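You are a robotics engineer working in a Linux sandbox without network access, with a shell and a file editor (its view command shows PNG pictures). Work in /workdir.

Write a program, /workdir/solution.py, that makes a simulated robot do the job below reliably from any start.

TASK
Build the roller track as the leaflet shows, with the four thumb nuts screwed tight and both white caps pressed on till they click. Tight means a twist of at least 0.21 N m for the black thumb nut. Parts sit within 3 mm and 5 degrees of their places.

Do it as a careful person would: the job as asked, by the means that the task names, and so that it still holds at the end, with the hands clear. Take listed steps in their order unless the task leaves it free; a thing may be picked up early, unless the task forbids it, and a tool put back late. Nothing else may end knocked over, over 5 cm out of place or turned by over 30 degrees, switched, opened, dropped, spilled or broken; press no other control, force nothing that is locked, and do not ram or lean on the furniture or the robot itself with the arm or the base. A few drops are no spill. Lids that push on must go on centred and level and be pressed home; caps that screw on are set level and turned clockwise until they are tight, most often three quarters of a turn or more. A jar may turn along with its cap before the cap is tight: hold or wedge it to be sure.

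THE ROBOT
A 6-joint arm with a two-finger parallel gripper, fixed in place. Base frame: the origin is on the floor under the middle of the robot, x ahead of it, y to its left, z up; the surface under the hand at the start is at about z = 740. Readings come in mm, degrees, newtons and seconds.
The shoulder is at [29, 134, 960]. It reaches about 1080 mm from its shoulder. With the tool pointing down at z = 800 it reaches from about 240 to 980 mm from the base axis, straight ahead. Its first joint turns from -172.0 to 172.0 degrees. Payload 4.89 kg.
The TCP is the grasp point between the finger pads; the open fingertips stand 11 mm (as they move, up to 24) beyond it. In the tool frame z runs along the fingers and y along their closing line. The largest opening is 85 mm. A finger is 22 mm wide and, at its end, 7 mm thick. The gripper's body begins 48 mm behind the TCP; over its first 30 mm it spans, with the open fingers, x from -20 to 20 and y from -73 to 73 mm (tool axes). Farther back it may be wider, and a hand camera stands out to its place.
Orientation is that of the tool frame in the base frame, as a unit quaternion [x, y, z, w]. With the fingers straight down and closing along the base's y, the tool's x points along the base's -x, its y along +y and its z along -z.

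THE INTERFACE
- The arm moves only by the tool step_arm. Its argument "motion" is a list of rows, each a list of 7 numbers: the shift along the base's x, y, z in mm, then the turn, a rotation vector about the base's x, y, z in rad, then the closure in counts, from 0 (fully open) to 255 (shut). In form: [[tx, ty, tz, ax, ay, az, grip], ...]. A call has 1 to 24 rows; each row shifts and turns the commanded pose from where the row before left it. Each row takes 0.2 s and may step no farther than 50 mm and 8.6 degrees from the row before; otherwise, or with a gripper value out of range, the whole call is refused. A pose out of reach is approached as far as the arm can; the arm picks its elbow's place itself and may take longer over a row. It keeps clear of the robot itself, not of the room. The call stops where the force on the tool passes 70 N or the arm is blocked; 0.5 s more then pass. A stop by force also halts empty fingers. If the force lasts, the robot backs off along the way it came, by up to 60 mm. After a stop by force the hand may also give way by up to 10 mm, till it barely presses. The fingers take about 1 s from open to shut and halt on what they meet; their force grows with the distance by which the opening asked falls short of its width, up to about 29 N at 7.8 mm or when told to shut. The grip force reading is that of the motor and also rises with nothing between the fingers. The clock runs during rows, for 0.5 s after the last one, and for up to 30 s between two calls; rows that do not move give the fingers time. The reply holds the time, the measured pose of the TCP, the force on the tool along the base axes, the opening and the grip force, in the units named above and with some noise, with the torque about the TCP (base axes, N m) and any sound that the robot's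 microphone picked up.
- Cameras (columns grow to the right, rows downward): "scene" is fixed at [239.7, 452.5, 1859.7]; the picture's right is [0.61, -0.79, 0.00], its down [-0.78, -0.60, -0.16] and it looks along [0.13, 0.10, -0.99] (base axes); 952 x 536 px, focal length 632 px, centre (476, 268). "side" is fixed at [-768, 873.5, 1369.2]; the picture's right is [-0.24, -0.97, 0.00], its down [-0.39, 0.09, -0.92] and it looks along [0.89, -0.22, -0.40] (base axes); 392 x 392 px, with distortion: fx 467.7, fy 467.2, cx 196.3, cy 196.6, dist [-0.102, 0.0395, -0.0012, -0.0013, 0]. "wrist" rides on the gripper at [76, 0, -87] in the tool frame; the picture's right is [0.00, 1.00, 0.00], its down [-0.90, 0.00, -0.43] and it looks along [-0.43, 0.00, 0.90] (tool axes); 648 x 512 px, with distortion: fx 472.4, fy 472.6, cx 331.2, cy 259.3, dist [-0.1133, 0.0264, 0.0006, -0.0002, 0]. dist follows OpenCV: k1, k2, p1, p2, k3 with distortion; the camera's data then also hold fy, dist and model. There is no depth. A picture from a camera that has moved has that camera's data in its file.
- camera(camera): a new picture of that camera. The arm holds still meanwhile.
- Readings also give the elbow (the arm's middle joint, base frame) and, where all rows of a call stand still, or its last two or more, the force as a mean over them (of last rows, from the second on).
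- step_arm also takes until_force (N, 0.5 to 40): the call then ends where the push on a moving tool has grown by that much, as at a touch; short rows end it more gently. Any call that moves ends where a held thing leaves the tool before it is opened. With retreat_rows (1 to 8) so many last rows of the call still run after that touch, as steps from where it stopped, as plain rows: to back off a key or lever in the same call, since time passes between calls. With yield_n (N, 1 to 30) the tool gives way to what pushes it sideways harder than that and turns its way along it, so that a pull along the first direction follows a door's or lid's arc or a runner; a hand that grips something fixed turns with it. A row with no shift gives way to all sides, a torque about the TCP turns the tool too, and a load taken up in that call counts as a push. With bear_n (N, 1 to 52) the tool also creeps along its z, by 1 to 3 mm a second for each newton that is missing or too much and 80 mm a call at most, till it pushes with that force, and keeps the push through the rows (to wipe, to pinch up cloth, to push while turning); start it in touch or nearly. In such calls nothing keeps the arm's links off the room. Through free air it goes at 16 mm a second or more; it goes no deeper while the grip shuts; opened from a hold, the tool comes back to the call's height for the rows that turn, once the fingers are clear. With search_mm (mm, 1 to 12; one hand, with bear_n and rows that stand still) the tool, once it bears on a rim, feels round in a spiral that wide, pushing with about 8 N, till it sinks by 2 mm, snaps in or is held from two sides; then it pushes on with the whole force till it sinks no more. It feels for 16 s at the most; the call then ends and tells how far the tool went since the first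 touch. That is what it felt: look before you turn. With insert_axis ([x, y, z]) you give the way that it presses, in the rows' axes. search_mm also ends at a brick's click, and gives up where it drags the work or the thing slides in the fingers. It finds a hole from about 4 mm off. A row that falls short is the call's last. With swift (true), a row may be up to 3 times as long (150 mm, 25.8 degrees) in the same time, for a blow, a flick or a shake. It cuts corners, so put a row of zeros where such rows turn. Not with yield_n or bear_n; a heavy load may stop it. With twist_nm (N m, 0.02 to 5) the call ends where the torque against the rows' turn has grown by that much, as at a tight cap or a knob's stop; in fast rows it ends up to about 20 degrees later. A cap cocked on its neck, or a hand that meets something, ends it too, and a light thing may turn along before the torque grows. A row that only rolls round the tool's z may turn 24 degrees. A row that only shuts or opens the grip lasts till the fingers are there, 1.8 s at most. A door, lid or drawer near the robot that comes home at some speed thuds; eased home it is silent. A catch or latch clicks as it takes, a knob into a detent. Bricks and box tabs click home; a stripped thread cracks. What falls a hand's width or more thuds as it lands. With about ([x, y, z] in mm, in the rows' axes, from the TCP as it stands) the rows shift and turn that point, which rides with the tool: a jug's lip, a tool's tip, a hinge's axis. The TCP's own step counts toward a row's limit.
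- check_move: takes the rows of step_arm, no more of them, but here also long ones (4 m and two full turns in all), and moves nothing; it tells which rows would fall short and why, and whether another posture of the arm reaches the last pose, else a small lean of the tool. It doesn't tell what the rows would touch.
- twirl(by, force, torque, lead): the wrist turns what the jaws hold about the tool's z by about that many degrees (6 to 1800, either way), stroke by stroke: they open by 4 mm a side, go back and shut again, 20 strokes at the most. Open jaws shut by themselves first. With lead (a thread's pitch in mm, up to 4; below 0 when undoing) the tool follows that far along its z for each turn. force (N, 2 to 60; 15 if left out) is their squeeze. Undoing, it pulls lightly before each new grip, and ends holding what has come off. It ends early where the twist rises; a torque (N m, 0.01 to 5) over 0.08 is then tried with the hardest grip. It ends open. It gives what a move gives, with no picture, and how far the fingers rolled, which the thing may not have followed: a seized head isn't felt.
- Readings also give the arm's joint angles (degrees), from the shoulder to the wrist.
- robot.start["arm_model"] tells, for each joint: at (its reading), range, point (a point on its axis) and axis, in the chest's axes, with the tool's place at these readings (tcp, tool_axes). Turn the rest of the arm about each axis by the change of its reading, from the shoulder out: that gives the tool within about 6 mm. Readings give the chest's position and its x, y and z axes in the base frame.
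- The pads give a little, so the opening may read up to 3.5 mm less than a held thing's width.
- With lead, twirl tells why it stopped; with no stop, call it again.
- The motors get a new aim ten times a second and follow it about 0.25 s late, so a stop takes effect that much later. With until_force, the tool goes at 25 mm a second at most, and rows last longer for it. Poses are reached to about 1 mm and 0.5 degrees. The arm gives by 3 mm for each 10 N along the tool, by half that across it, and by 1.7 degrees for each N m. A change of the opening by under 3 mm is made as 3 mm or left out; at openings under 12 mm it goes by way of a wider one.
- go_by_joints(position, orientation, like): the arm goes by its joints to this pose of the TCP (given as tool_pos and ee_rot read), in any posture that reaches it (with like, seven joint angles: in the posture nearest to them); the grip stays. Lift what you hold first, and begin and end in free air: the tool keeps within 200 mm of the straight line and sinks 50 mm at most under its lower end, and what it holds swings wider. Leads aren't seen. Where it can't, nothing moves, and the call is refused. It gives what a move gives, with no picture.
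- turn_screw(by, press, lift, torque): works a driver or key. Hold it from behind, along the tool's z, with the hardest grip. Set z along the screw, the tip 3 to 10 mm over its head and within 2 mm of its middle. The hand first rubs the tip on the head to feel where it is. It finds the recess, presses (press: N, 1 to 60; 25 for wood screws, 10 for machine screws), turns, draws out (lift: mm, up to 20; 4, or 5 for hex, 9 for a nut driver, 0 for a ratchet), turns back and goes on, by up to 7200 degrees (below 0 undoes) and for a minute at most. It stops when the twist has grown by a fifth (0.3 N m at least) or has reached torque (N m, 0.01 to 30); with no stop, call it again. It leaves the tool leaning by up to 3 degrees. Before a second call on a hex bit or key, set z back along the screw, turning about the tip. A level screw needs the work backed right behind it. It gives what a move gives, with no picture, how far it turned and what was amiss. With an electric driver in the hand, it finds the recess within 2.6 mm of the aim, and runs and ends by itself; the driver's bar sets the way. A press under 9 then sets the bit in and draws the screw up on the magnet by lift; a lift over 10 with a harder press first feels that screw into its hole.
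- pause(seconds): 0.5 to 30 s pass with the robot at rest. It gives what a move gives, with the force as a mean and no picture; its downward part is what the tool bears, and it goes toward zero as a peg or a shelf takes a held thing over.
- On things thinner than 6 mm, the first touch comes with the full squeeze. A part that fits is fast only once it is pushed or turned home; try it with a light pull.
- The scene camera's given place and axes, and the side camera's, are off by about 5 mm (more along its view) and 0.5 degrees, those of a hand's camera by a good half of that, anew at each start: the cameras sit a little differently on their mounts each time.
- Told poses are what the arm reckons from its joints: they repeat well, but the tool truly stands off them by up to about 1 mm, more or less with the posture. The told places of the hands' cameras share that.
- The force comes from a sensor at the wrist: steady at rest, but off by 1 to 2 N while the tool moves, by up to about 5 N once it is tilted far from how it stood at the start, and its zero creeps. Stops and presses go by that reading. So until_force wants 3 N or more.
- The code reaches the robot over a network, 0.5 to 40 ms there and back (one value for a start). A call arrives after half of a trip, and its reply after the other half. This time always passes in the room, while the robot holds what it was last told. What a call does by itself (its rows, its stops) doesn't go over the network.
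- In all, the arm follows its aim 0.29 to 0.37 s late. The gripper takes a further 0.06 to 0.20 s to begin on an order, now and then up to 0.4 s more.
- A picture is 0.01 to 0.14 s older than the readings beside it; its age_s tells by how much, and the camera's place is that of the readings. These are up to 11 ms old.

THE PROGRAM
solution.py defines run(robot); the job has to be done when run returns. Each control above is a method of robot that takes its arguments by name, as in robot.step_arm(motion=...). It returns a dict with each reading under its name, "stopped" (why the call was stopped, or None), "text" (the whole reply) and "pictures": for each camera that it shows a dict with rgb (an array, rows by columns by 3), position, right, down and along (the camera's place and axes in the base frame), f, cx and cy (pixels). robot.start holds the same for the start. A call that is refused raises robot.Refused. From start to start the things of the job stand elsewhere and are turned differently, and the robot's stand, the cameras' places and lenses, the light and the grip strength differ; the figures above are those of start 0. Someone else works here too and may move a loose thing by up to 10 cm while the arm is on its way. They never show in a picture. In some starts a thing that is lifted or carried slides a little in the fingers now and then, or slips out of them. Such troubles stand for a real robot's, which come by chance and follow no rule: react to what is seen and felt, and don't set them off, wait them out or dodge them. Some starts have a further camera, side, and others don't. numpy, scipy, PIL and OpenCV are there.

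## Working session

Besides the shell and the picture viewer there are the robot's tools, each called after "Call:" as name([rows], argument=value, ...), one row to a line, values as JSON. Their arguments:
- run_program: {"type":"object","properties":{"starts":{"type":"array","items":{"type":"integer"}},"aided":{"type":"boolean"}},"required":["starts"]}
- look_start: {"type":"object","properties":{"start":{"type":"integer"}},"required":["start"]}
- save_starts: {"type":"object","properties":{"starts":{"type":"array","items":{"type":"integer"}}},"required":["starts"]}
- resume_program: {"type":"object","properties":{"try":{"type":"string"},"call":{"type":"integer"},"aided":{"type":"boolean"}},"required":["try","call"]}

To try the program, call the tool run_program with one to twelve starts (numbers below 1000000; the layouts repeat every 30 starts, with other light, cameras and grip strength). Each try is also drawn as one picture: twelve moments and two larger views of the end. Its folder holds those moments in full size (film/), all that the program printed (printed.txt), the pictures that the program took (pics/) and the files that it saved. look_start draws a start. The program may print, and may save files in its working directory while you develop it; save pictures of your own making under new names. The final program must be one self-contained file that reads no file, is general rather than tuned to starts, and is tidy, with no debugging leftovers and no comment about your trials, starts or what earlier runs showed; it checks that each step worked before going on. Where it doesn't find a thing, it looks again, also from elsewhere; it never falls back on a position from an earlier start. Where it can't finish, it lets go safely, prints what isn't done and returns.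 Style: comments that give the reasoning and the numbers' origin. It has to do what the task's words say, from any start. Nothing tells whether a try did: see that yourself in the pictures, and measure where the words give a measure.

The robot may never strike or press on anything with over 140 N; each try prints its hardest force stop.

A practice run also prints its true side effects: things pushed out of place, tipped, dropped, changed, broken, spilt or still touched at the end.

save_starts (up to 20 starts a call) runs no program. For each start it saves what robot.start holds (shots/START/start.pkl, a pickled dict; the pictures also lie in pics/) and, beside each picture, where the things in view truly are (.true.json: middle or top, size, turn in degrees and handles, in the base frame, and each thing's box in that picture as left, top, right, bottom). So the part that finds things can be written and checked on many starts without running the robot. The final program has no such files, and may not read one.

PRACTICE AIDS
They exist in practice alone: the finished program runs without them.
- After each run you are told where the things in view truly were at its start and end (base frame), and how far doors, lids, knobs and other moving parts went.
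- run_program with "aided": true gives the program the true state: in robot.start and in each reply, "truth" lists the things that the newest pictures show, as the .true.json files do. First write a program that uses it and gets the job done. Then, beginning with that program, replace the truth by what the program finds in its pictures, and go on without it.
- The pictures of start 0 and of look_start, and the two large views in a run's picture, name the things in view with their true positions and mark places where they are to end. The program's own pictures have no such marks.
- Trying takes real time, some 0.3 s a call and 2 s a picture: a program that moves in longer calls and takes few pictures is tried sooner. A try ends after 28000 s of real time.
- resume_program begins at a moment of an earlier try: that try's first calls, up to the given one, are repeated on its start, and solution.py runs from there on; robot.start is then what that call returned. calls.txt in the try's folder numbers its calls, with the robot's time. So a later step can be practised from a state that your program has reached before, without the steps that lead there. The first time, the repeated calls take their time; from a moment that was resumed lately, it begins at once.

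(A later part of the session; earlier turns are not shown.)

```bash
cd /workdir; cat src/p2*.py; cat src/p3*.py
```

```text
# ---------------------------------------------------------------------------------------------
# The kit and the hand, as measured in close pictures
# ---------------------------------------------------------------------------------------------

# The plate's frame: origin in the middle of its top, x towards the two pins, y towards the leaflet.
PLATE = (155.5, 97.5)
MAT_X, MAT_Y = (-430, 430), (-225, 115)
TABLE_X, TABLE_Y = (-600, 600), (-260, 600)
MAT_Z, TABLE_Z = -14, -26
PLATE_OVER_FLOOR = 766                  # the table's 740 and the 26 above
STUD_X, STUD_Y, STUD_TOP = 140, 85, 49
PIN_Y, PIN_TOP = 28, 55
NOTCHES = (-112.5, -67.5, -22.5, 22.5, 67.5, 112.5)


def turns(axis, *degrees):
    return [rotation(axis * d) for d in degrees]


def both(first, then):
    return [b @ a for a in first for b in then]


class Kind:
    """One sort of part. Its frame is at its middle, with z up as it is mounted and x lengthwise.

    band     the range of z in which the pads are to hold it; they always close along its y
    holds    the places along it at which it may be held, towards the camera's side of the hand
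    lies     the rotations in which it may be found lying
    alike    the rotations that leave it the same
    axis     the axis that it is round about, if any
    hulls    the convex pieces that make its outline
    creases  closed lines on its faces, each with the face's normal; holes the same for dark patches
    """

    def __init__(self, name, colour, count, size, band, lies, alike, holds=(0,), axis=None,
                 hulls=None, creases=(), holes=()):
        self.name, self.colour, self.count, self.half = name, colour, count, np.array(size) / 2
        self.band, self.holds, self.lies, self.alike, self.axis = band, holds, lies, alike, axis
        self.corners = box(*zip(-self.half, self.half))
        self.hulls, self.creases, self.holes = hulls or [self.corners], creases, holes
        self.points = np.vstack(self.hulls)
        self.width = size[1]

    def lying(self, R):
        """The part turned so and resting on the ground, in the frame of an upright one."""
        return Pose(Z * (-(self.points @ R[2]).min() - self.half[2]), R)


def block(name, colour, count, size, hole_x, notches=(), **more):
    x, y, z = np.array(size) / 2
    holes = [(ring(4.7, side * z, end * hole_x), side * Z) for side in (1, -1) for end in (1, -1)]
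    creases = [(rectangle((-x, x), (-y, y), side * z), side * Z) for side in (1, -1)]
    creases += [(rectangle((-x, x), (-z, z), side * y)[:, [0, 2, 1]], side * Y) for side in (1, -1)]
    # A notch runs in by 11 from the rail's +y side. It is 12 wide at the top and 8.6 below, and 12 deep.
    for at, side in itertools.product(notches, (1, -1)):
        creases += [(box([at + 6 * side], (y - 10, y - 3), [z]), Z), (box([at + 4.3 * side], [y], (z - 3, z - 10)), Y)]
    return Kind(name, colour, count, size, creases=creases, holes=holes, **more)


def end_ring(end):
    """The upper side of the black ring, 3 wide, at one end of a roller's tube."""
    arc = ring(12.5, 71 * end)[np.arange(-5, 6), ::-1]
    return np.vstack([arc, arc[::-1] + 3 * end * X]), Z


END_FOR_END = turns(Z, 0, 180)
ANY_SPIN = turns(Z, *range(0, 360, 15))
ANY_WAY_UP = turns(X, 0, 180) + both(turns(X, 45, 90), ANY_SPIN[::3])
RAIL = block("rail", "blue", 2, (304, 18, 24), STUD_X, NOTCHES, band=(-6, 12), holds=(0, 45, -45),
             lies=both(turns(X, 0, 90, -90, 180), END_FOR_END), alike=turns(Z, 0))
BAR = block("guide bar", "yellow", 2, (304, 18, 16), STUD_X, band=(0, 8), holds=(0, 45, -45),
            lies=turns(X, 0, 90), alike=END_FOR_END)
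STOP = block("end stop", "red", 1, (90, 16, 46), PIN_Y, band=(10, 23),
             lies=turns(X, 0, 90), alike=both(END_FOR_END, turns(X, 0, 180)))
NUT = Kind("thumb nut", "black", 4, (29.5, 29.5, 16), band=(-3, 8), lies=ANY_WAY_UP, alike=ANY_SPIN, axis=Z,
           hulls=[lathe((14.75, -3), (14.75, 8)), lathe((8, -8), (8, -3))],
           holes=[(ring(4.25, 8), Z), (ring(4.25, -8), -Z)])
CAP = Kind("cap", "white", 2, (16, 16, 17), band=(-8.5, 5.5), holds=(0, 5), lies=ANY_WAY_UP, alike=ANY_SPIN, axis=Z,
           hulls=[lathe((8, -8.5), (8, 5.5), (5, 8.5))], holes=[(ring(4.2, -8.5), -Z)])
ROLLER = Kind("roller", "steel", 6, (172, 25, 25), band=(-7, 7), lies=turns(X, 0), axis=X,
              alike=both(END_FOR_END, turns(X, 0, *range(-30, 31, 4))), holes=[end_ring(1), end_ring(-1)],
              hulls=[lathe((12.5, -71), (12.5, 71))[:, ::-1], lathe((4, -86), (4, 86))[:, ::-1]])
KINDS = (RAIL, BAR, STOP, ROLLER, NUT, CAP)
BASE = Kind("base plate", "grey", 1, (2 * PLATE[0], 2 * PLATE[1], -MAT_Z), band=None, lies=None, alike=None,
            hulls=[rectangle((-PLATE[0], PLATE[0]), (-PLATE[1], PLATE[1]), 0)])       # its top, whose edges are sharp


def solids(*spans):
    """(middle, half sizes) of boxes that are given by their ranges in x, y and z."""
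    return [(Pose(np.mean(span, 1)), np.ptp(span, axis=1) / 2) for span in spans]


# The table, the mat and the cradle's two wooden sides stay put; the plate, with its posts, can slide.
FURNITURE = solids((TABLE_X, TABLE_Y, (TABLE_Z - 80, TABLE_Z)), (MAT_X, MAT_Y, (-60, MAT_Z)),
                   *[((x - 4, x + 4), (-210, 100), (MAT_Z, 5)) for x in (225, 385)])
POSTS = [(x * STUD_X, y * STUD_Y, STUD_TOP) for x in (1, -1) for y in (1, -1)]
POSTS += [(STUD_X, y * PIN_Y, PIN_TOP) for y in (1, -1)]
# All that the finished track can hide of the plate's edges: rails with bars, nuts, and the end stop.
TRACK = [box((-152, 152), (y - 9, y + 9), (0, 40)) for y in (STUD_Y, -STUD_Y)]
TRACK += [box((x - 15, x + 15), (y - 15, y + 15), (45, 56)) for x, y, _ in POSTS[:4]]
TRACK += [box((STUD_X - 8, STUD_X + 8), (-45, 45), (0, 63))]
FITTINGS = solids(((-PLATE[0], PLATE[0]), (-PLATE[1], PLATE[1]), (-60, 0)),
                  *[((x - 4, x + 4), (y - 4, y + 4), (0, top)) for x, y, top in POSTS])

STEEPEST = 67                           # leaning farther, the gripper's body meets the table

# The wrist camera in the tool's frame, as the robot tells it.
CAMERA = Pose((76.4, 0.05, -86.7), [[0, -0.90266, -0.43036], [1, 0, 0], [0, -0.43036, 0.90266]])


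def tip_length(opening):
    """How far the fingertips stand beyond the TCP: they swing on links 57 mm long."""
    return 24.5 - 57.15 + np.sqrt(57.15 ** 2 - (opening / 2 - 6.1) ** 2)


def finger_hulls(opening):
    """Pad, back, knuckle and links of both fingers, each as the corners of a sheared box."""
    h, t = opening / 2, tip_length(opening)

    def piece(width, z0, ys0, z1, ys1):
        return np.vstack([box((-width, width), ys0, [z0]), box((-width, width), ys1, [z1])])

    pieces = [piece(11, t, (h, h + 7), t - 38, (h, h + 7)),
              piece(8, t - 5, (h + 7, h + 12), t - 38, (h + 7, h + 16)),
              piece(20, t - 36, (h + 1, h + 19), t - 52, (h + 1, h + 19)),
              piece(20, t - 46, (h + 3, h + 33), -85, (8, 52 + h / 2))]
    return [corners * [1, side, 1] for side in (1, -1) for corners in pieces]


def fill(corners, spacing):
    """Points on the skin of a sheared box, at most `spacing` apart."""
    grid = corners.reshape(2, 2, 2, 3)
    for axis in range(3):
        first, last = np.split(grid, 2, axis)
        n = int(np.linalg.norm(last - first, axis=-1).max() / spacing) + 2
        grid = np.concatenate([first + t * (last - first) for t in np.linspace(0, 1, n)], axis)
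    skin = np.ones(grid.shape[:3], bool)
    skin[1:-1, 1:-1, 1:-1] = False
    return grid[skin]


@functools.lru_cache(None)
def finger_points(opening):
    # Pads and backs come near the studs, 8 thick, so their points lie closer than that.
    return np.vstack([fill(hull, 6 if i % 4 < 2 else 14) for i, hull in enumerate(finger_hulls(opening))])


# Balls (x, y, z, radius) round the gripper's body, the camera and the wrist, in the tool's frame.
HAND_BALLS = np.array([[0, 0, -115, 42], [0, 0, -150, 42], [0, 0, -190, 48], [0, 0, -242, 62],
                       [85, 0, -105, 32], [50, 0, -130, 25]], float)


# ---------------------------------------------------------------------------------------------
# Pictures
# ---------------------------------------------------------------------------------------------

class View:
    """A picture with its camera. For the wrist camera, opening tells what the fingers hide and
    mount how the camera really sits against its told place."""

    def __init__(self, picture, opening=None, mount=Pose()):
        self.rgb = picture["rgb"].astype(np.float32)
        u, _, vt = np.linalg.svd(np.column_stack([picture[k] for k in ("right", "down", "along")]))
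        self.told = Pose(picture["position"], u @ vt)
        self.tool = self.told @ CAMERA.inv()
        self.f = np.array([picture["f"], picture.get("fy", picture["f"])])
        self.c = np.array([picture["cx"], picture["cy"]])
        self.dist = np.array(picture.get("dist", np.zeros(5)), float)
        self.opening = opening
        self.maps = {}
        self.set_mount(mount)

    def set_mount(self, mount, margin=4):
        self.pose = self.told @ mount
        self.free = np.zeros(self.rgb.shape[:2], np.uint8)
        self.free[3:-3, 3:-3] = 1
        if self.opening is not None:
            self.hide([self.tool(hull) for hull in finger_hulls(self.opening)], margin)

    def hide(self, hulls, margin):
        for hull in hulls:
            outline = cv2.convexHull(self.project(hull).astype(np.int32))
            cv2.fillConvexPoly(self.free, outline, 0)
            cv2.polylines(self.free, [outline], True, 0, 2 * margin)

    def flat(self, points, pose=None):
        pose = pose or self.pose
        d = (points - pose.p) @ pose.R
        return d[..., :2] / np.maximum(d[..., 2:], 1.0)

    def project(self, points, pose=None):
        flat = self.flat(points, pose)
        x, y = flat[..., 0], flat[..., 1]
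        k1, k2, p1, p2, k3 = self.dist
        r2 = np.minimum(x * x + y * y, 1.2)     # beyond the corners the lens model folds back
        g = 1 + r2 * (k1 + r2 * (k2 + r2 * k3))
        bent = [x * g + p2 * r2 + 2 * x * (p1 * y + p2 * x), y * g + p1 * r2 + 2 * y * (p1 * y + p2 * x)]
        return np.clip(np.stack(bent, -1) * self.f + self.c, -2e4, 2e4)

    def likeness(self, colour):
        """0 to 1 for each pixel. Ratios of the channels don't mind shadows; the mat, whose green
        is known, takes out the camera's cast and exposure."""
        if colour not in self.maps:
            log = np.log(cv2.GaussianBlur(self.rgb, (0, 0), 1.0) + 4)
            light = log[..., 1]
            a, b = light - log[..., 0], log[..., 2] - light
            mat = (a > 0.3) & (b < 0) & (b > -0.45)
            if mat.mean() > 0.02:
                a, b = a - np.median(a[mat]) + 0.55, b - np.median(b[mat]) - 0.15
            light = light - (np.median(light[mat]) if mat.mean() > 0.02 else np.log(75))
            grey = ramp(np.hypot(a - 0.09, b - 0.07), 0.32, 0.18)
            self.maps = {"green": ramp(a - b, 0.3, 0.6) * ramp(a, 0.1, 0.3), "blue": ramp(b, 0.3, 0.55),
                         "yellow": ramp(-b, 0.55, 0.95), "red": ramp(-a, 0.35, 0.85),
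                         "black": grey * ramp(light, 0.3, 0), "white": grey * ramp(light, -0.1, 0.35),
                         "steel": grey * ramp(light, -0.5, -0.1), "grey": grey, "dark": -light}
            self.maps = {name: image.astype(np.float32) for name, image in self.maps.items()}
        return self.maps[colour]


def sample(image, pixels):
    pixels = pixels.astype(np.float32)
    return cv2.remap(image, pixels[..., 0], pixels[..., 1], cv2.INTER_LINEAR)


def along_line(view, pose, corners, spacing=3):
    """Points about every `spacing` px round a closed line, with their pixels and outward normals."""
    ahead = np.roll(corners, -1, 0) - corners
    px = view.project(pose(corners))
    ends = np.concatenate([[0], np.cumsum(np.linalg.norm(np.roll(px, -1, 0) - px, axis=1) + 1e-9)])
    n = int(np.clip(ends[-1] / spacing, 12, 500))
    s = (np.arange(n) + 0.5) * ends[-1] / n
    i = np.searchsorted(ends, s) - 1
    points = corners[i] + ahead[i] * ((s - ends[i]) / (ends[i + 1] - ends[i]))[:, None]
    pixels = view.project(pose(points))
    tangents = unit(view.project(pose(points + 0.1 * unit(ahead[i]))) - pixels)
    sense = 1 if cv2.contourArea(view.flat(pose(corners)).astype(np.float32), oriented=True) > 0 else -1
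    return points, pixels, tangents[:, ::-1] * [sense, -sense]


def find_edges(view, image, pixels, normals, reach, least):
    """The strongest step within reach across each normal, to a fraction of a pixel. In a colour
    picture any step counts, in a likeness only a fall. Also tells which points could be seen and
    which had a step of at least `least`."""
    steps = np.arange(-reach - 1.5, reach + 1.6, 0.5)
    lines = pixels[:, None] + steps[None, :, None] * normals[:, None]
    sideways = (normals[:, ::-1] * [1, -1])[:, None]
    profile = sum(sample(image, lines + k * sideways) for k in (-1.2, 0, 1.2)) / 3
    slope = profile[:, :-4] - profile[:, 4:]
    slope = np.linalg.norm(slope, axis=-1) if slope.ndim == 3 else slope
    at = steps[2:-2]
    k = np.argmax(slope[:, 1:-1] * (1 - 0.3 * (at[1:-1] / reach) ** 2), 1) + 1
    a, b, c = (slope[np.arange(len(k)), k + d] for d in (-1, 0, 1))
    offset = at[k] + 0.5 * np.clip(0.5 * (c - a) / np.maximum(2 * b - a - c, 1e-6), -1, 1)
    found = pixels + offset[:, None] * normals
    seen = (sample(view.free, np.stack([pixels, found], 1)) > 0).all(1)
    return found, seen, seen & (b > least) & (b >= 0.97 * np.maximum(a, c))


def solve(residuals, spread, scale, so_far=0):
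    """The step that best clears the residuals, with Cauchy weights against false edges. spread is
    how far each unknown is expected to go in all, so_far how far it has gone."""
    n = len(spread)
    hold = np.diag(1 / np.asarray(spread, float) ** 2)
    x = np.zeros(n)
    r = residuals(x)
    J = np.column_stack([(residuals(1e-3 * e) - r) / 1e-3 for e in np.eye(n)])
    for _ in range(6):
        e = r + J @ x
        w = 1 / (1 + (e / scale) ** 2)
        x = x - np.linalg.solve(J.T @ (J * w[:, None]) + hold, J.T @ (w * e) + hold @ (x + so_far))
    return x


def visible_lines(view, kind, pose):
    """(sort, points, pixels, normals) for each line of a part that this view should show."""
    outlines = [hull[cv2.convexHull(view.flat(pose(hull)).astype(np.float32), returnPoints=False)[:, 0]]
                for hull in kind.hulls]
    for corners in outlines:
        points, pixels, normals = along_line(view, pose, corners)
        outer = np.ones(len(points), bool)
        for other in outlines:
            if other is not corners:
                shape = view.project(pose(other)).astype(np.float32)
                outer &= [cv2.pointPolygonTest(shape, tuple(p), False) < 0 for p in pixels]
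        if outer.any():
            yield "outline", points[outer], pixels[outer], normals[outer]
    eye = pose.inv()(view.pose.p)
    for sort, lines in (("crease", kind.creases), ("hole", kind.holes)):
        for corners, normal in lines:
            if unit(eye - corners.mean(0)) @ normal > 0.3:
                yield sort, *along_line(view, pose, corners, 1.5 if sort == "hole" else 3)


def match_lines(view, kind, pose, reach):
    """Where the part's lines really are. From afar only the part's colour and the dark of its
    holes tell its edges from others; close up the plain picture is sharper."""
    for sort, points, pixels, normals in visible_lines(view, kind, pose):
        if sort == "hole":
            edges = find_edges(view, view.likeness("dark"), pixels, normals, min(reach, 6), 0.08)
        elif reach <= 3:
            edges = find_edges(view, view.rgb, pixels, normals, reach, 7)
        elif sort == "outline":
            edges = find_edges(view, view.likeness(kind.colour), pixels, normals, reach, 0.12)
        else:
            continue
        yield sort, points, pixels, normals, *edges


FREE, FLAT = (20, 20, 20, 30, 30, 30), (20, 20, 0.01, 0.01, 0.01, 5)
WIDE, NARROW = (24, 12, 6, 4, 3, 2, 2), (5, 3, 3, 2, 2)


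def fit(kind, pose, views, spread=FREE, reaches=WIDE):
    """Draws a part's pose onto its edges in the views, looking for them within so many px each time.
    spread: see solve; along and about the part's axes."""
    if kind.axis is not None:           # a spin about its own axis doesn't show
        spread = np.where(np.r_[0, 0, 0, kind.axis], 0.01, spread)
    moved = np.zeros(6)
    for reach in reaches:
        matches = []
        for view in views:
            lines = [(points[good], found[good], normals[good])
                     for _, points, _, normals, found, _, good in match_lines(view, kind, pose, reach)]
            if lines:
                matches.append((view, *map(np.vstack, zip(*lines))))
        if not matches:
            break

        def residuals(x):
            there = pose.nudged(x)
            return np.concatenate([((view.project(there(points)) - found) * normals).sum(1)
                                   for view, points, found, normals in matches])

        step = solve(residuals, spread, max(0.5, reach / 4), moved)
        pose, moved = pose.nudged(step), moved + step
    return pose


def judge(kind, pose, views):
    """How well the views bear a pose out, as (evidence, agreement). The evidence ranks poses: each
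    point of a line adds to it if an edge is there and takes from it if not, so a pose gains nothing
    by hiding holes and notches. The agreement, from 0 to 1, tells a part from a look-alike."""
    hits = {"colour": [], "outline": [], "crease": [], "hole": []}
    for view in views:
        for sort, points, pixels, normals, found, seen, good in match_lines(view, kind, pose, 3):
            hits[sort].extend((good * np.exp(-((found - pixels) ** 2).sum(1) / 3))[seen])
            if sort == "outline":
                # A roller's flanks mirror what is round it, so its colour is taken nearer to its middle.
                inside = view.project(pose(points * (0.9, 0.3, 0.3))) if kind is ROLLER else pixels - 3 * normals
                hits["colour"].extend(sample(view.likeness(kind.colour), inside[None])[0][seen])
    if len(hits["outline"]) < 20:
        return -np.inf, 0.0
    evidence = sum(np.sum(hits[sort]) - 0.4 * len(hits[sort]) for sort in ("outline", "crease", "hole"))
    return evidence, np.sqrt(np.mean(hits["colour"]) * np.mean(hits["outline"] + hits["hole"]))


def likeliest(kind, poses, views):
    """The agreement and the pose of the one with the most evidence."""
    (_, agreement), pose = max(((judge(kind, pose, views), pose) for pose in poses), key=lambda result: result[0])
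    return agreement, pose


def measure(kind, guesses, views):
    """The best fit from any of the guesses, with its agreement. Shaded sides can draw a free fit
    askew, so each guess is also fitted without letting it tip at first."""
    poses = [fit(kind, guess, views) for guess in guesses]
    for guess in guesses:
        untipped = fit(kind, guess, views, np.r_[FREE[:3], np.where(np.abs(guess.R[2]) > 0.9, 30, 0.01)])
        poses.append(fit(kind, untipped, views, FREE, NARROW))
    return likeliest(kind, poses, views)
```

```bash
cd /workdir; cat src/p4*.py; cat src/p7*.py
```

```text
# ---------------------------------------------------------------------------------------------
# The arm
# ---------------------------------------------------------------------------------------------

class Trouble(Exception):
    """A step did not go as it should."""


TROUBLES = (Trouble, ValueError, cv2.error)     # a fit to a picture that shows nothing can fail in the numbers


class Arm:
    """Moves, and what the arm can reach.

    The arm misses its commanded pose by up to 2 mm: steadily within one place, but with 0.3 mm of
    scatter from move to move. So `aim`, the pose that the commands lead to, is carried along from
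    row to row, and mended by the mean of the misses since the last long move."""

    # From arm_model: the wrist's middle lies 242 behind the TCP and 134 beside the plane of the
    # arm, a link of 100 joins it to the forearm, and upper arm and forearm span 817 when straight.
    HAND, SIDE, LINK = 242, 134, 100
    STRETCH = (185, 810)
    ROLL = 160                          # the last joint turns 175 either way

    def __init__(self, robot):
        self.robot = robot
        self.hub = np.add(robot.start["chest position"], robot.start["arm_model"]["point"][0])
        self.closure, self.sounds = 0, []
        self.read(robot.start)
        self.aim, self.readings = self.at, 1

    def read(self, reply):
        self.at = Pose(reply["tool_pos"], Rotation.from_quat(reply["ee_rot"]).as_matrix())
        self.opening = reply["opening"]
        self.force, self.torque = np.array(reply["ft_force"]), np.array(reply["ft_torque"])
        self.stopped, self.short = reply["stopped"], "out of reach" in reply["text"]
        if reply.get("heard"):
            self.sounds.append(reply["heard"])

    def wrist(self, p, z):
        """The wrist link's direction, the forearm's end and the arm's stretch for a TCP at p along z."""
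        w = p - self.HAND * z - self.hub
        heading = np.arctan2(w[1], w[0]) - np.arcsin(min(1, self.SIDE / np.hypot(w[0], w[1])))
        side = np.array([-np.sin(heading), np.cos(heading), 0])
        link = unit(cross(side, z))
        end = w + self.LINK * link - self.SIDE * side
        return link, self.hub + end, np.linalg.norm(end)

    def roll(self, pose):
        link = self.wrist(pose.p, pose.R[:, 2])[0]
        return np.degrees(np.arctan2(-link @ pose.R[:, 1], link @ pose.R[:, 0]))

    def with_roll(self, p, z, roll):
        return Pose(p, rotation(z * roll) @ axes(self.wrist(p, z)[0], z))

    def reaches(self, pose, slack=0):
        """slack: so many mm and degrees of the reserve in the limits may be used up."""
        _, end, stretch = self.wrist(pose.p, pose.R[:, 2])
        on_stand = end[2] < self.hub[2] - 95 and np.linalg.norm((end - self.hub)[:2]) < 195 - slack    # by check_move
        return (self.STRETCH[0] - slack < stretch < self.STRETCH[1] + slack
                and abs(self.roll(pose)) < self.ROLL + slack and not on_stand)

    def balls(self, pose, opening):
        """Middles and radii of points and balls that cover the hand and the wrist's joints."""
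        link, end, _ = self.wrist(pose.p, pose.R[:, 2])
        fingers = finger_points(round(opening))
        joint = pose.p - self.HAND * pose.R[:, 2] + self.LINK * link
        return (np.vstack([pose(fingers), pose(HAND_BALLS[:, :3]), joint, end]),
                np.concatenate([np.zeros(len(fingers)), HAND_BALLS[:, 3], [62, 62]]))

    def send(self, rows, **options):
        """Runs rows, 24 to a call, till they end or the arm stops."""
        for i in range(0, len(rows), 24):
            motion = [[*map(float, row), self.closure] for row in rows[i:i + 24]]
            try:
                self.read(self.robot.step_arm(motion=motion, **options))
            except self.robot.Refused as refusal:
                raise Trouble(f"a move was refused: {refusal}") from None
            if self.stopped or self.short:
                self.aim = self.at
                if "left the tool" in (self.stopped or ""):
                    raise Trouble("the part has slipped out of the fingers")
                return
            for row in rows[i:i + 24]:
                self.aim = Pose(self.aim.p + row[:3], rotation(np.degrees(row[3:])) @ self.aim.R)

    def rows(self, poses, step, turn=8.5):
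        rows, last = [], self.aim
        for pose in poses:
            shift, twist = pose.p - last.p, rotation_vector(pose.R @ last.R.T)
            n = int(max(np.linalg.norm(shift) / step, np.linalg.norm(twist) / turn)) + 1
            rows += [np.concatenate([shift, np.radians(twist)]) / n] * n
            last = pose
        return rows

    def mend(self):
        self.readings += 1
        self.aim = self.aim.shifted((self.at.p - self.aim.p) / self.readings)

    def move(self, *poses, step=45):
        """Through free air. The last row stands still, as the arm follows its aim 0.35 s late."""
        rows = self.rows(poses, step)
        self.send(rows + [np.zeros(6)])
        if np.linalg.norm(self.at.p - poses[-1].p) > 8:
            self.aim = self.at
            raise Trouble(f"the arm fell short: {self.stopped or 'out of reach'}")
        if np.linalg.norm(np.abs(rows).sum(0) * [1, 1, 1, 600, 600, 600]) > 70:
            self.aim, self.readings = self.at, 0
        self.mend()

    def feel(self, pose, force, step=3):
        """Straight towards a pose till the push has grown by `force`. Tells whether it has."""
        start = self.aim
        self.send(self.rows([pose], step), until_force=force)
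        if self.stopped:                # the commanded pose stays on the line, as far along as the tool got
            way = unit(pose.p - start.p)
            self.aim = pose.shifted(way * (way @ (self.at.p - pose.p)))
        else:
            self.mend()
        return bool(self.stopped)

    def bear(self, force, search=None):
        """Presses straight down, feeling round in a spiral of that width if it is given. That can
        leave the commanded pose some mm off the tool, which only the next move shows."""
        options = {"search_mm": search} if search else {}
        self.send([np.zeros(6)] * 3, bear_n=force, insert_axis=[0, 0, -1], **options)
        self.aim, self.readings = self.at, 0

    def rest(self):
        """Stands still, which gives the force as a mean."""
        self.send([np.zeros(6)] * 2)

    def grip(self, opening):
        """The opening falls evenly from 85 at count 0; asking for 0 gives the firmest hold."""
        closure = int(round(255 * (1 - opening / 85)))
        if closure != self.closure:
            self.closure = closure
            self.rest()

    def picture(self, mount):
        reply = self.robot.camera(camera="wrist")
        view = View(reply["pictures"]["wrist"], self.opening, mount)
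        self.at = view.tool             # the picture's axes have one more digit than ee_rot
        self.aim = Pose(self.aim.p, self.at.R)
        return view


# ---------------------------------------------------------------------------------------------
# The leaflet's steps
# ---------------------------------------------------------------------------------------------

def seat(x, y, z, yaw=0):
    """A part's place in the plate's frame."""
    return Pose((x, y, z), rotation(Z * yaw))


class Job(Handling):
    """Each kind of part has a way to be put on, which gives the part, and a way to be finished and checked."""

    LEAD = 1.25                         # M8
    RUN_DOWN = 2180                     # degrees: a nut set on its stud has 7.6 mm to go
    TIGHT = 0.21

    def press(self, point, force):
        """Presses down on a point with the shut fingertips. Gives how far above it they ended."""
        arm, tool = self.arm, self.fingertip(point)
        self.travel(self.aloft(tool))
        arm.grip(0)
        if arm.feel(tool.shifted(-4 * Z), 4):
            arm.bear(force)
        left = arm.at.p[2] - tool.p[2]
        arm.send([np.r_[10 * Z, 0, 0, 0]] * 3 + [np.zeros(6)] * 2)      # pressing, the aim lies up to 20 under the tool
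        arm.aim = arm.at
        return left

    def occupant(self, kind, place):
        """The pose of a part of this kind that is seen in its place or on its way into it, or None."""
        views = self.close_views(kind, place)
        heights = (0, 15, 30, 45) if kind.axis is None else (0, 7)
        agreement, pose = measure(kind, [place.shifted(height * Z) for height in heights], views)
        agreement, pose = likeliest(kind, [pose, fit(kind, place, views, FREE, NARROW)], views)
        pose = squared(kind, pose)
        ends = (place.inv() @ pose)(np.outer((1, -1), kind.half * X) * (kind.axis is not Z))
        beside = np.abs(ends[:, :2] - np.outer((1, -1), kind.half[:2] * [kind.axis is not Z, 0])).max()
        return pose if agreement > 0.5 and beside < 3 and tilt(pose) < 20 and -4 < ends[:, 2].min() < 50 else None

    # Rails, guide bars and the end stop go down over two posts; rollers into two notches.

    def sink(self, tool, short, force):
        """Brings the held part down to a pose. Only where it sticks more than `short` above that does
        the hand feel round; at the bottom that would just drag the plate."""
        for attempt in range(5):
            if attempt < 2:
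                self.arm.feel(tool.shifted(-3 * Z), 4, 2.5)
            else:
                self.arm.bear(force, search=4)
            if self.arm.at.p[2] - tool.p[2] < short:
                break

    def put_block(self, kind, place):
        drop = (PIN_TOP if kind is STOP else STUD_TOP) - (self.plate.inv()(place.p)[2] - kind.half[2])
        # Where the upright hand can't reach, the part is leaned towards the robot. Its holes, 1.4
        # wider than the posts, then take only the posts' ends, and it slides the rest of the way.
        entry = place.shifted(drop * Z)
        goals = [(3 * lean, entry.turned(rotation(self.plate.R[:, 0] * lean), entry(-kind.half[2] * Z)) @ Pose(R=spin))
                 for lean in ([0] if kind is STOP else [0, *range(3, 16)]) for spin in kind.alike]
        part = self.fetch(kind, goals, 15)
        goal, tool = self.bring(goals, 15)
        self.ease(tool, 5, Z, (8, 3))
        if tilt(goal) > 1:
            self.peck(tool)
        else:
            self.sink(tool.shifted(-drop * Z), 5, 10)
        if tool.p[2] - self.arm.at.p[2] < 4.5:
            raise Trouble(f"the {kind.name} did not find the posts")
        self.let_go(kind, 10)
        return part

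    def peck(self, tool):
        """Tries for the posts with light touches, 1.5 apart as that is how far the holes' chamfers
        reach. A firm push would wedge a leaning part."""
        for offset in sorted(box((0, 1.5, -1.5), (0, 1.5, -1.5, 3, -3), [0]), key=np.linalg.norm):
            over = tool.shifted(self.plate.R @ offset)
            self.arm.move(over.shifted(4 * Z))
            self.arm.feel(over.shifted(-10 * Z), 3.5, 1.5)
            if tool.p[2] - self.arm.at.p[2] > 4.5:
                return
            self.arm.move(over.shifted(4 * Z))

    def put_roller(self, _, place):
        goals = [(0, place @ Pose(R=spin)) for spin in END_FOR_END]
        part = self.fetch(ROLLER, goals, 35)
        _, tool = self.bring(goals, 35)
        self.ease(tool, 4, Z, (28, 20))
        self.sink(tool, 3, 6)
        if self.arm.at.p[2] - tool.p[2] > 7:        # the notches are 12 deep
            raise Trouble("the roller did not sink into its notches")
        self.let_go(ROLLER)
        return part

    def settle(self, part, place):
        """Sees that a part is down in its place. A block that has stuck is pressed on its higher end."""
        kind = part.kind
        for _ in range(4):
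            part.pose = self.occupant(kind, place)
            if part.pose is None:
                part.pose = place
                break
            ends = part.pose(np.outer((1, -1), X * (kind.half[0] - 35)))
            high = ends[ends[:, 2].argmax()]
            if high[2] - place.p[2] < (4 if kind is ROLLER else 2):
                return
            if kind is ROLLER or self.press(np.r_[high[:2], place.p[2] + kind.half[2]], 12) > high[2] - place.p[2] + 4:
                break
        raise Trouble(f"the {kind.name} is not down in its place")

    # Thumb nuts

    def stroke(self, place):
        """A grasp of a nut, and the yaws through which it can turn it clockwise. The hand stands
        upright where it reaches; else it leans, and swings round the stud like a spanner."""
        options, nut = [], next((part for part in self.parts if part.is_same(Part(NUT, place))), None)
        for pitch in (0, 15, 25, 32):
            for _, grasp in sorted(grasps(NUT, [(Z, 3)], [pitch]), key=lambda way: way[0])[:2]:
                runs = [[]]
                for yaw in range(360, -360, -8):
                    tool = place @ Pose(R=rotation(Z * yaw)) @ grasp
                    if self.hand_cost(tool, 30) is not None and self.clearance(tool, NUT.width + 9, nut) > 1.5:
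                        runs[-1].append(yaw)
                    else:
                        runs.append([])
                options.append((grasp, max(runs, key=len)))
            grasp, yaws = max(options, key=lambda option: len(option[1]))
            if len(yaws) > 12:
                break
        if len(yaws) < 5:
            raise Trouble("the hand can't turn a nut on this stud")
        return grasp, yaws

    def put_nut(self, _, place):
        grasp, yaws = self.stroke(place)
        goals = [(0, place @ Pose(R=rotation(Z * yaws[0])))]
        part = self.fetch(NUT, goals, 30, [(0, grasp)])
        _, tool = self.bring(goals, 30)
        if not self.ease(tool, 5, Z, (20, 12)) and not self.arm.feel(tool, 5, 1.5):
            raise Trouble("the nut did not meet its stud")
        self.release(NUT, 9)            # the stud has centred the nut, so its pose now shows the stud's true axis
        return part

    def screw(self, part, place):
        arm = self.arm
        grasp, yaws = self.stroke(place)
        axis, top = part.pose.p[:2], place.p[2] + self.LEAD * self.RUN_DOWN / 360

        def at(yaw, more=0):
            z = max(place.p[2], top - self.LEAD * (part.turned + more) / 360)
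            return Pose([*axis, z], place.R @ rotation(Z * yaw)) @ grasp

        def go_back(yaw):
            arm.grip(NUT.width + 9)
            arm.move(*[at(back) for back in yaws[::-1] if back > yaw or back == yaws[0]])

        if np.linalg.norm(arm.at.p - at(yaws[0]).p) > 10:
            self.travel(at(yaws[0]).shifted(30 * Z))
            arm.grip(NUT.width + 9)
            if self.ease(at(yaws[0]), 5, Z, (15, 5, 0)):
                raise Trouble("the fingers did not get round the nut on its stud")
        yaw, tries = yaws[0], 0
        while part.turned < self.RUN_DOWN + 720:
            go_back(yaw)
            arm.grip(0)
            if not self.holding(NUT):
                part.mounted = False
                self.let_go(NUT, 9)
                raise Trouble("the nut is not on its stud")
            near = part.turned + yaws[0] - yaws[-1] > self.RUN_DOWN - 200
            arm.send(arm.rows([at(yaw, yaws[0] - yaw) for yaw in yaws[1:]], 10), twist_nm=0.15 if near else 0.3)
            stiff = bool(arm.stopped)
            yaw = min(range(yaws[-1], yaws[0] + 1), key=lambda yaw: np.linalg.norm(at(yaw).R - arm.at.R))
            part.turned += yaws[0] - yaw
            if not part.mounted and (part.turned > 500 or stiff):
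                if not arm.feel(arm.aim.shifted(4 * Z), 4, 1):
                    arm.feel(arm.aim.shifted(-6 * Z), 4, 1)
                    self.let_go(NUT, 9)
                    raise Trouble("the nut has not caught its thread")
                part.mounted = True
            if stiff or part.turned > self.RUN_DOWN + 100:
                go_back(yaw)
                twist, yaw = self.tighten(at, yaws)
                tries += twist > 0.1
                if twist > self.TIGHT + (0.04 if tries < 8 else 0.01):      # the sensor's noise is 0.02
                    self.let_go(NUT, 9)
                    if part.turned < self.RUN_DOWN - 400:
                        raise Trouble("the nut is stuck above the guide bar")
                    return
                part.turned += yaws[0] - yaw
        self.let_go(NUT, 9)
        raise Trouble("the nut does not get tight")

    def tighten(self, at, yaws):
        """Turns on in small steps till the twist is well over what is asked, or the pads have slid
        over a corner of the nut, which is all that they can give. No stop by torque is used, as the
        hand springs back after one. Gives the greatest twist and the yaw reached, with the jaws open."""
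        arm, axis = self.arm, (at(0).p + at(180).p) / 2

        def moment():
            return (arm.torque + cross((arm.at.p - axis) / 1000, arm.force))[2]

        zero = moment()
        arm.grip(0)
        steps, twists = np.arange(yaws[0] - 3, max(yaws[0] - 45, yaws[-1]), -3), []
        for yaw in steps:
            arm.send(arm.rows([at(yaw)], 10) + [np.zeros(6)] * 2)
            twists.append(moment())
            if twists[-1] - zero > 0.33:
                break
        arm.grip(NUT.width + 9)
        # The sensor's zero changes with the hand's turn, so it is taken before and after.
        return max(twists - np.linspace(zero, moment(), len(twists) + 1)[1:]), yaw

    # Caps

    def put_cap(self, _, place):
        arm = self.arm
        goals = [(0, place @ Pose(R=spin)) for spin in CAP.alike]
        part = self.fetch(CAP, goals, 30)
        _, tool = self.bring(goals, 30)
        self.ease(tool, 5, Z, (20, 12))
        arm.sounds.clear()
        arm.bear(10, search=3)
        if arm.at.p[2] - tool.p[2] > 7.5:
            raise Trouble("the cap did not find its pin")
        self.let_go(CAP)
        return part

    def click(self, _, place):
        """The pads slide at some 13 N and a push fit may want 24, so the fingertips press the cap home.
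        It must have been heard to click, and its top must be felt at the right height."""
        for force in (30, 40):
            if abs(self.press(place(CAP.half[2] * Z), force)) < 2 and self.arm.sounds:
                return
        raise Trouble("the cap has not clicked home")

    # The whole

    def steps(self):
        """(name, kind, seat) in the leaflet's order. The rails' notches open towards each other."""
        sides = ((1, "far"), (-1, "near"))
        return ([(f"{name} rail", RAIL, seat(0, side * STUD_Y, 12, 90 + 90 * side)) for side, name in sides]
                + [(f"roller {i + 1}", ROLLER, seat(x, 0, 16, 90)) for i, x in enumerate(NOTCHES)]
                + [(f"{name} guide bar", BAR, seat(0, side * STUD_Y, 32)) for side, name in sides]
                + [(f"thumb nut {i + 1}", NUT, seat(x * STUD_X, y * STUD_Y, 48))
                   for i, (x, y) in enumerate(((-1, -1), (1, -1), (1, 1), (-1, 1)))]
                + [("end stop", STOP, seat(STUD_X, 0, 23, 90))]
                + [(f"{name} cap", CAP, seat(STUD_X, side * PIN_Y, 54.5)) for side, name in sides])

    def mount_part(self, name, kind, where):
        """One step, tried till it has worked. A part that has slipped may have fallen into its
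        place, so after trouble that is looked at first."""
        put = {ROLLER: self.put_roller, NUT: self.put_nut, CAP: self.put_cap}.get(kind, self.put_block)
        finish = {NUT: self.screw, CAP: self.click}.get(kind, self.settle)
        part, troubled = None, False
        for _ in range(12):
            try:
                if troubled:
                    self.recover()
                if troubled and not (part and part.mounted):
                    pose = self.occupant(kind, self.plate @ where)
                    part = pose and Part(kind, pose)
                    if part:
                        self.parts, self.lost = [other for other in self.parts if other.mounted] + [part], None
                part = part or put(kind, self.plate @ where)
                finish(part, self.plate @ where)
                part.pose, part.mounted = self.plate @ where, True
                self.follow_plate()
                return
            except TROUBLES as trouble:
                print(f"{name}: {trouble}")
                troubled = True
        raise Trouble(f"the {name} could not be fitted")


def run(robot):
    job = Job(robot)
    steps = job.steps()
    try:
        job.survey(job.find_plate())
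        while steps:
            job.mount_part(*steps[0])
            steps.pop(0)
        print("The roller track is built.")
    except TROUBLES as trouble:
        print(f"Stopped, as {trouble}. Not done: {', '.join(name for name, _, _ in steps)}.")
        if job.plate is not None:
            with contextlib.suppress(*TROUBLES):
                job.recover()
```

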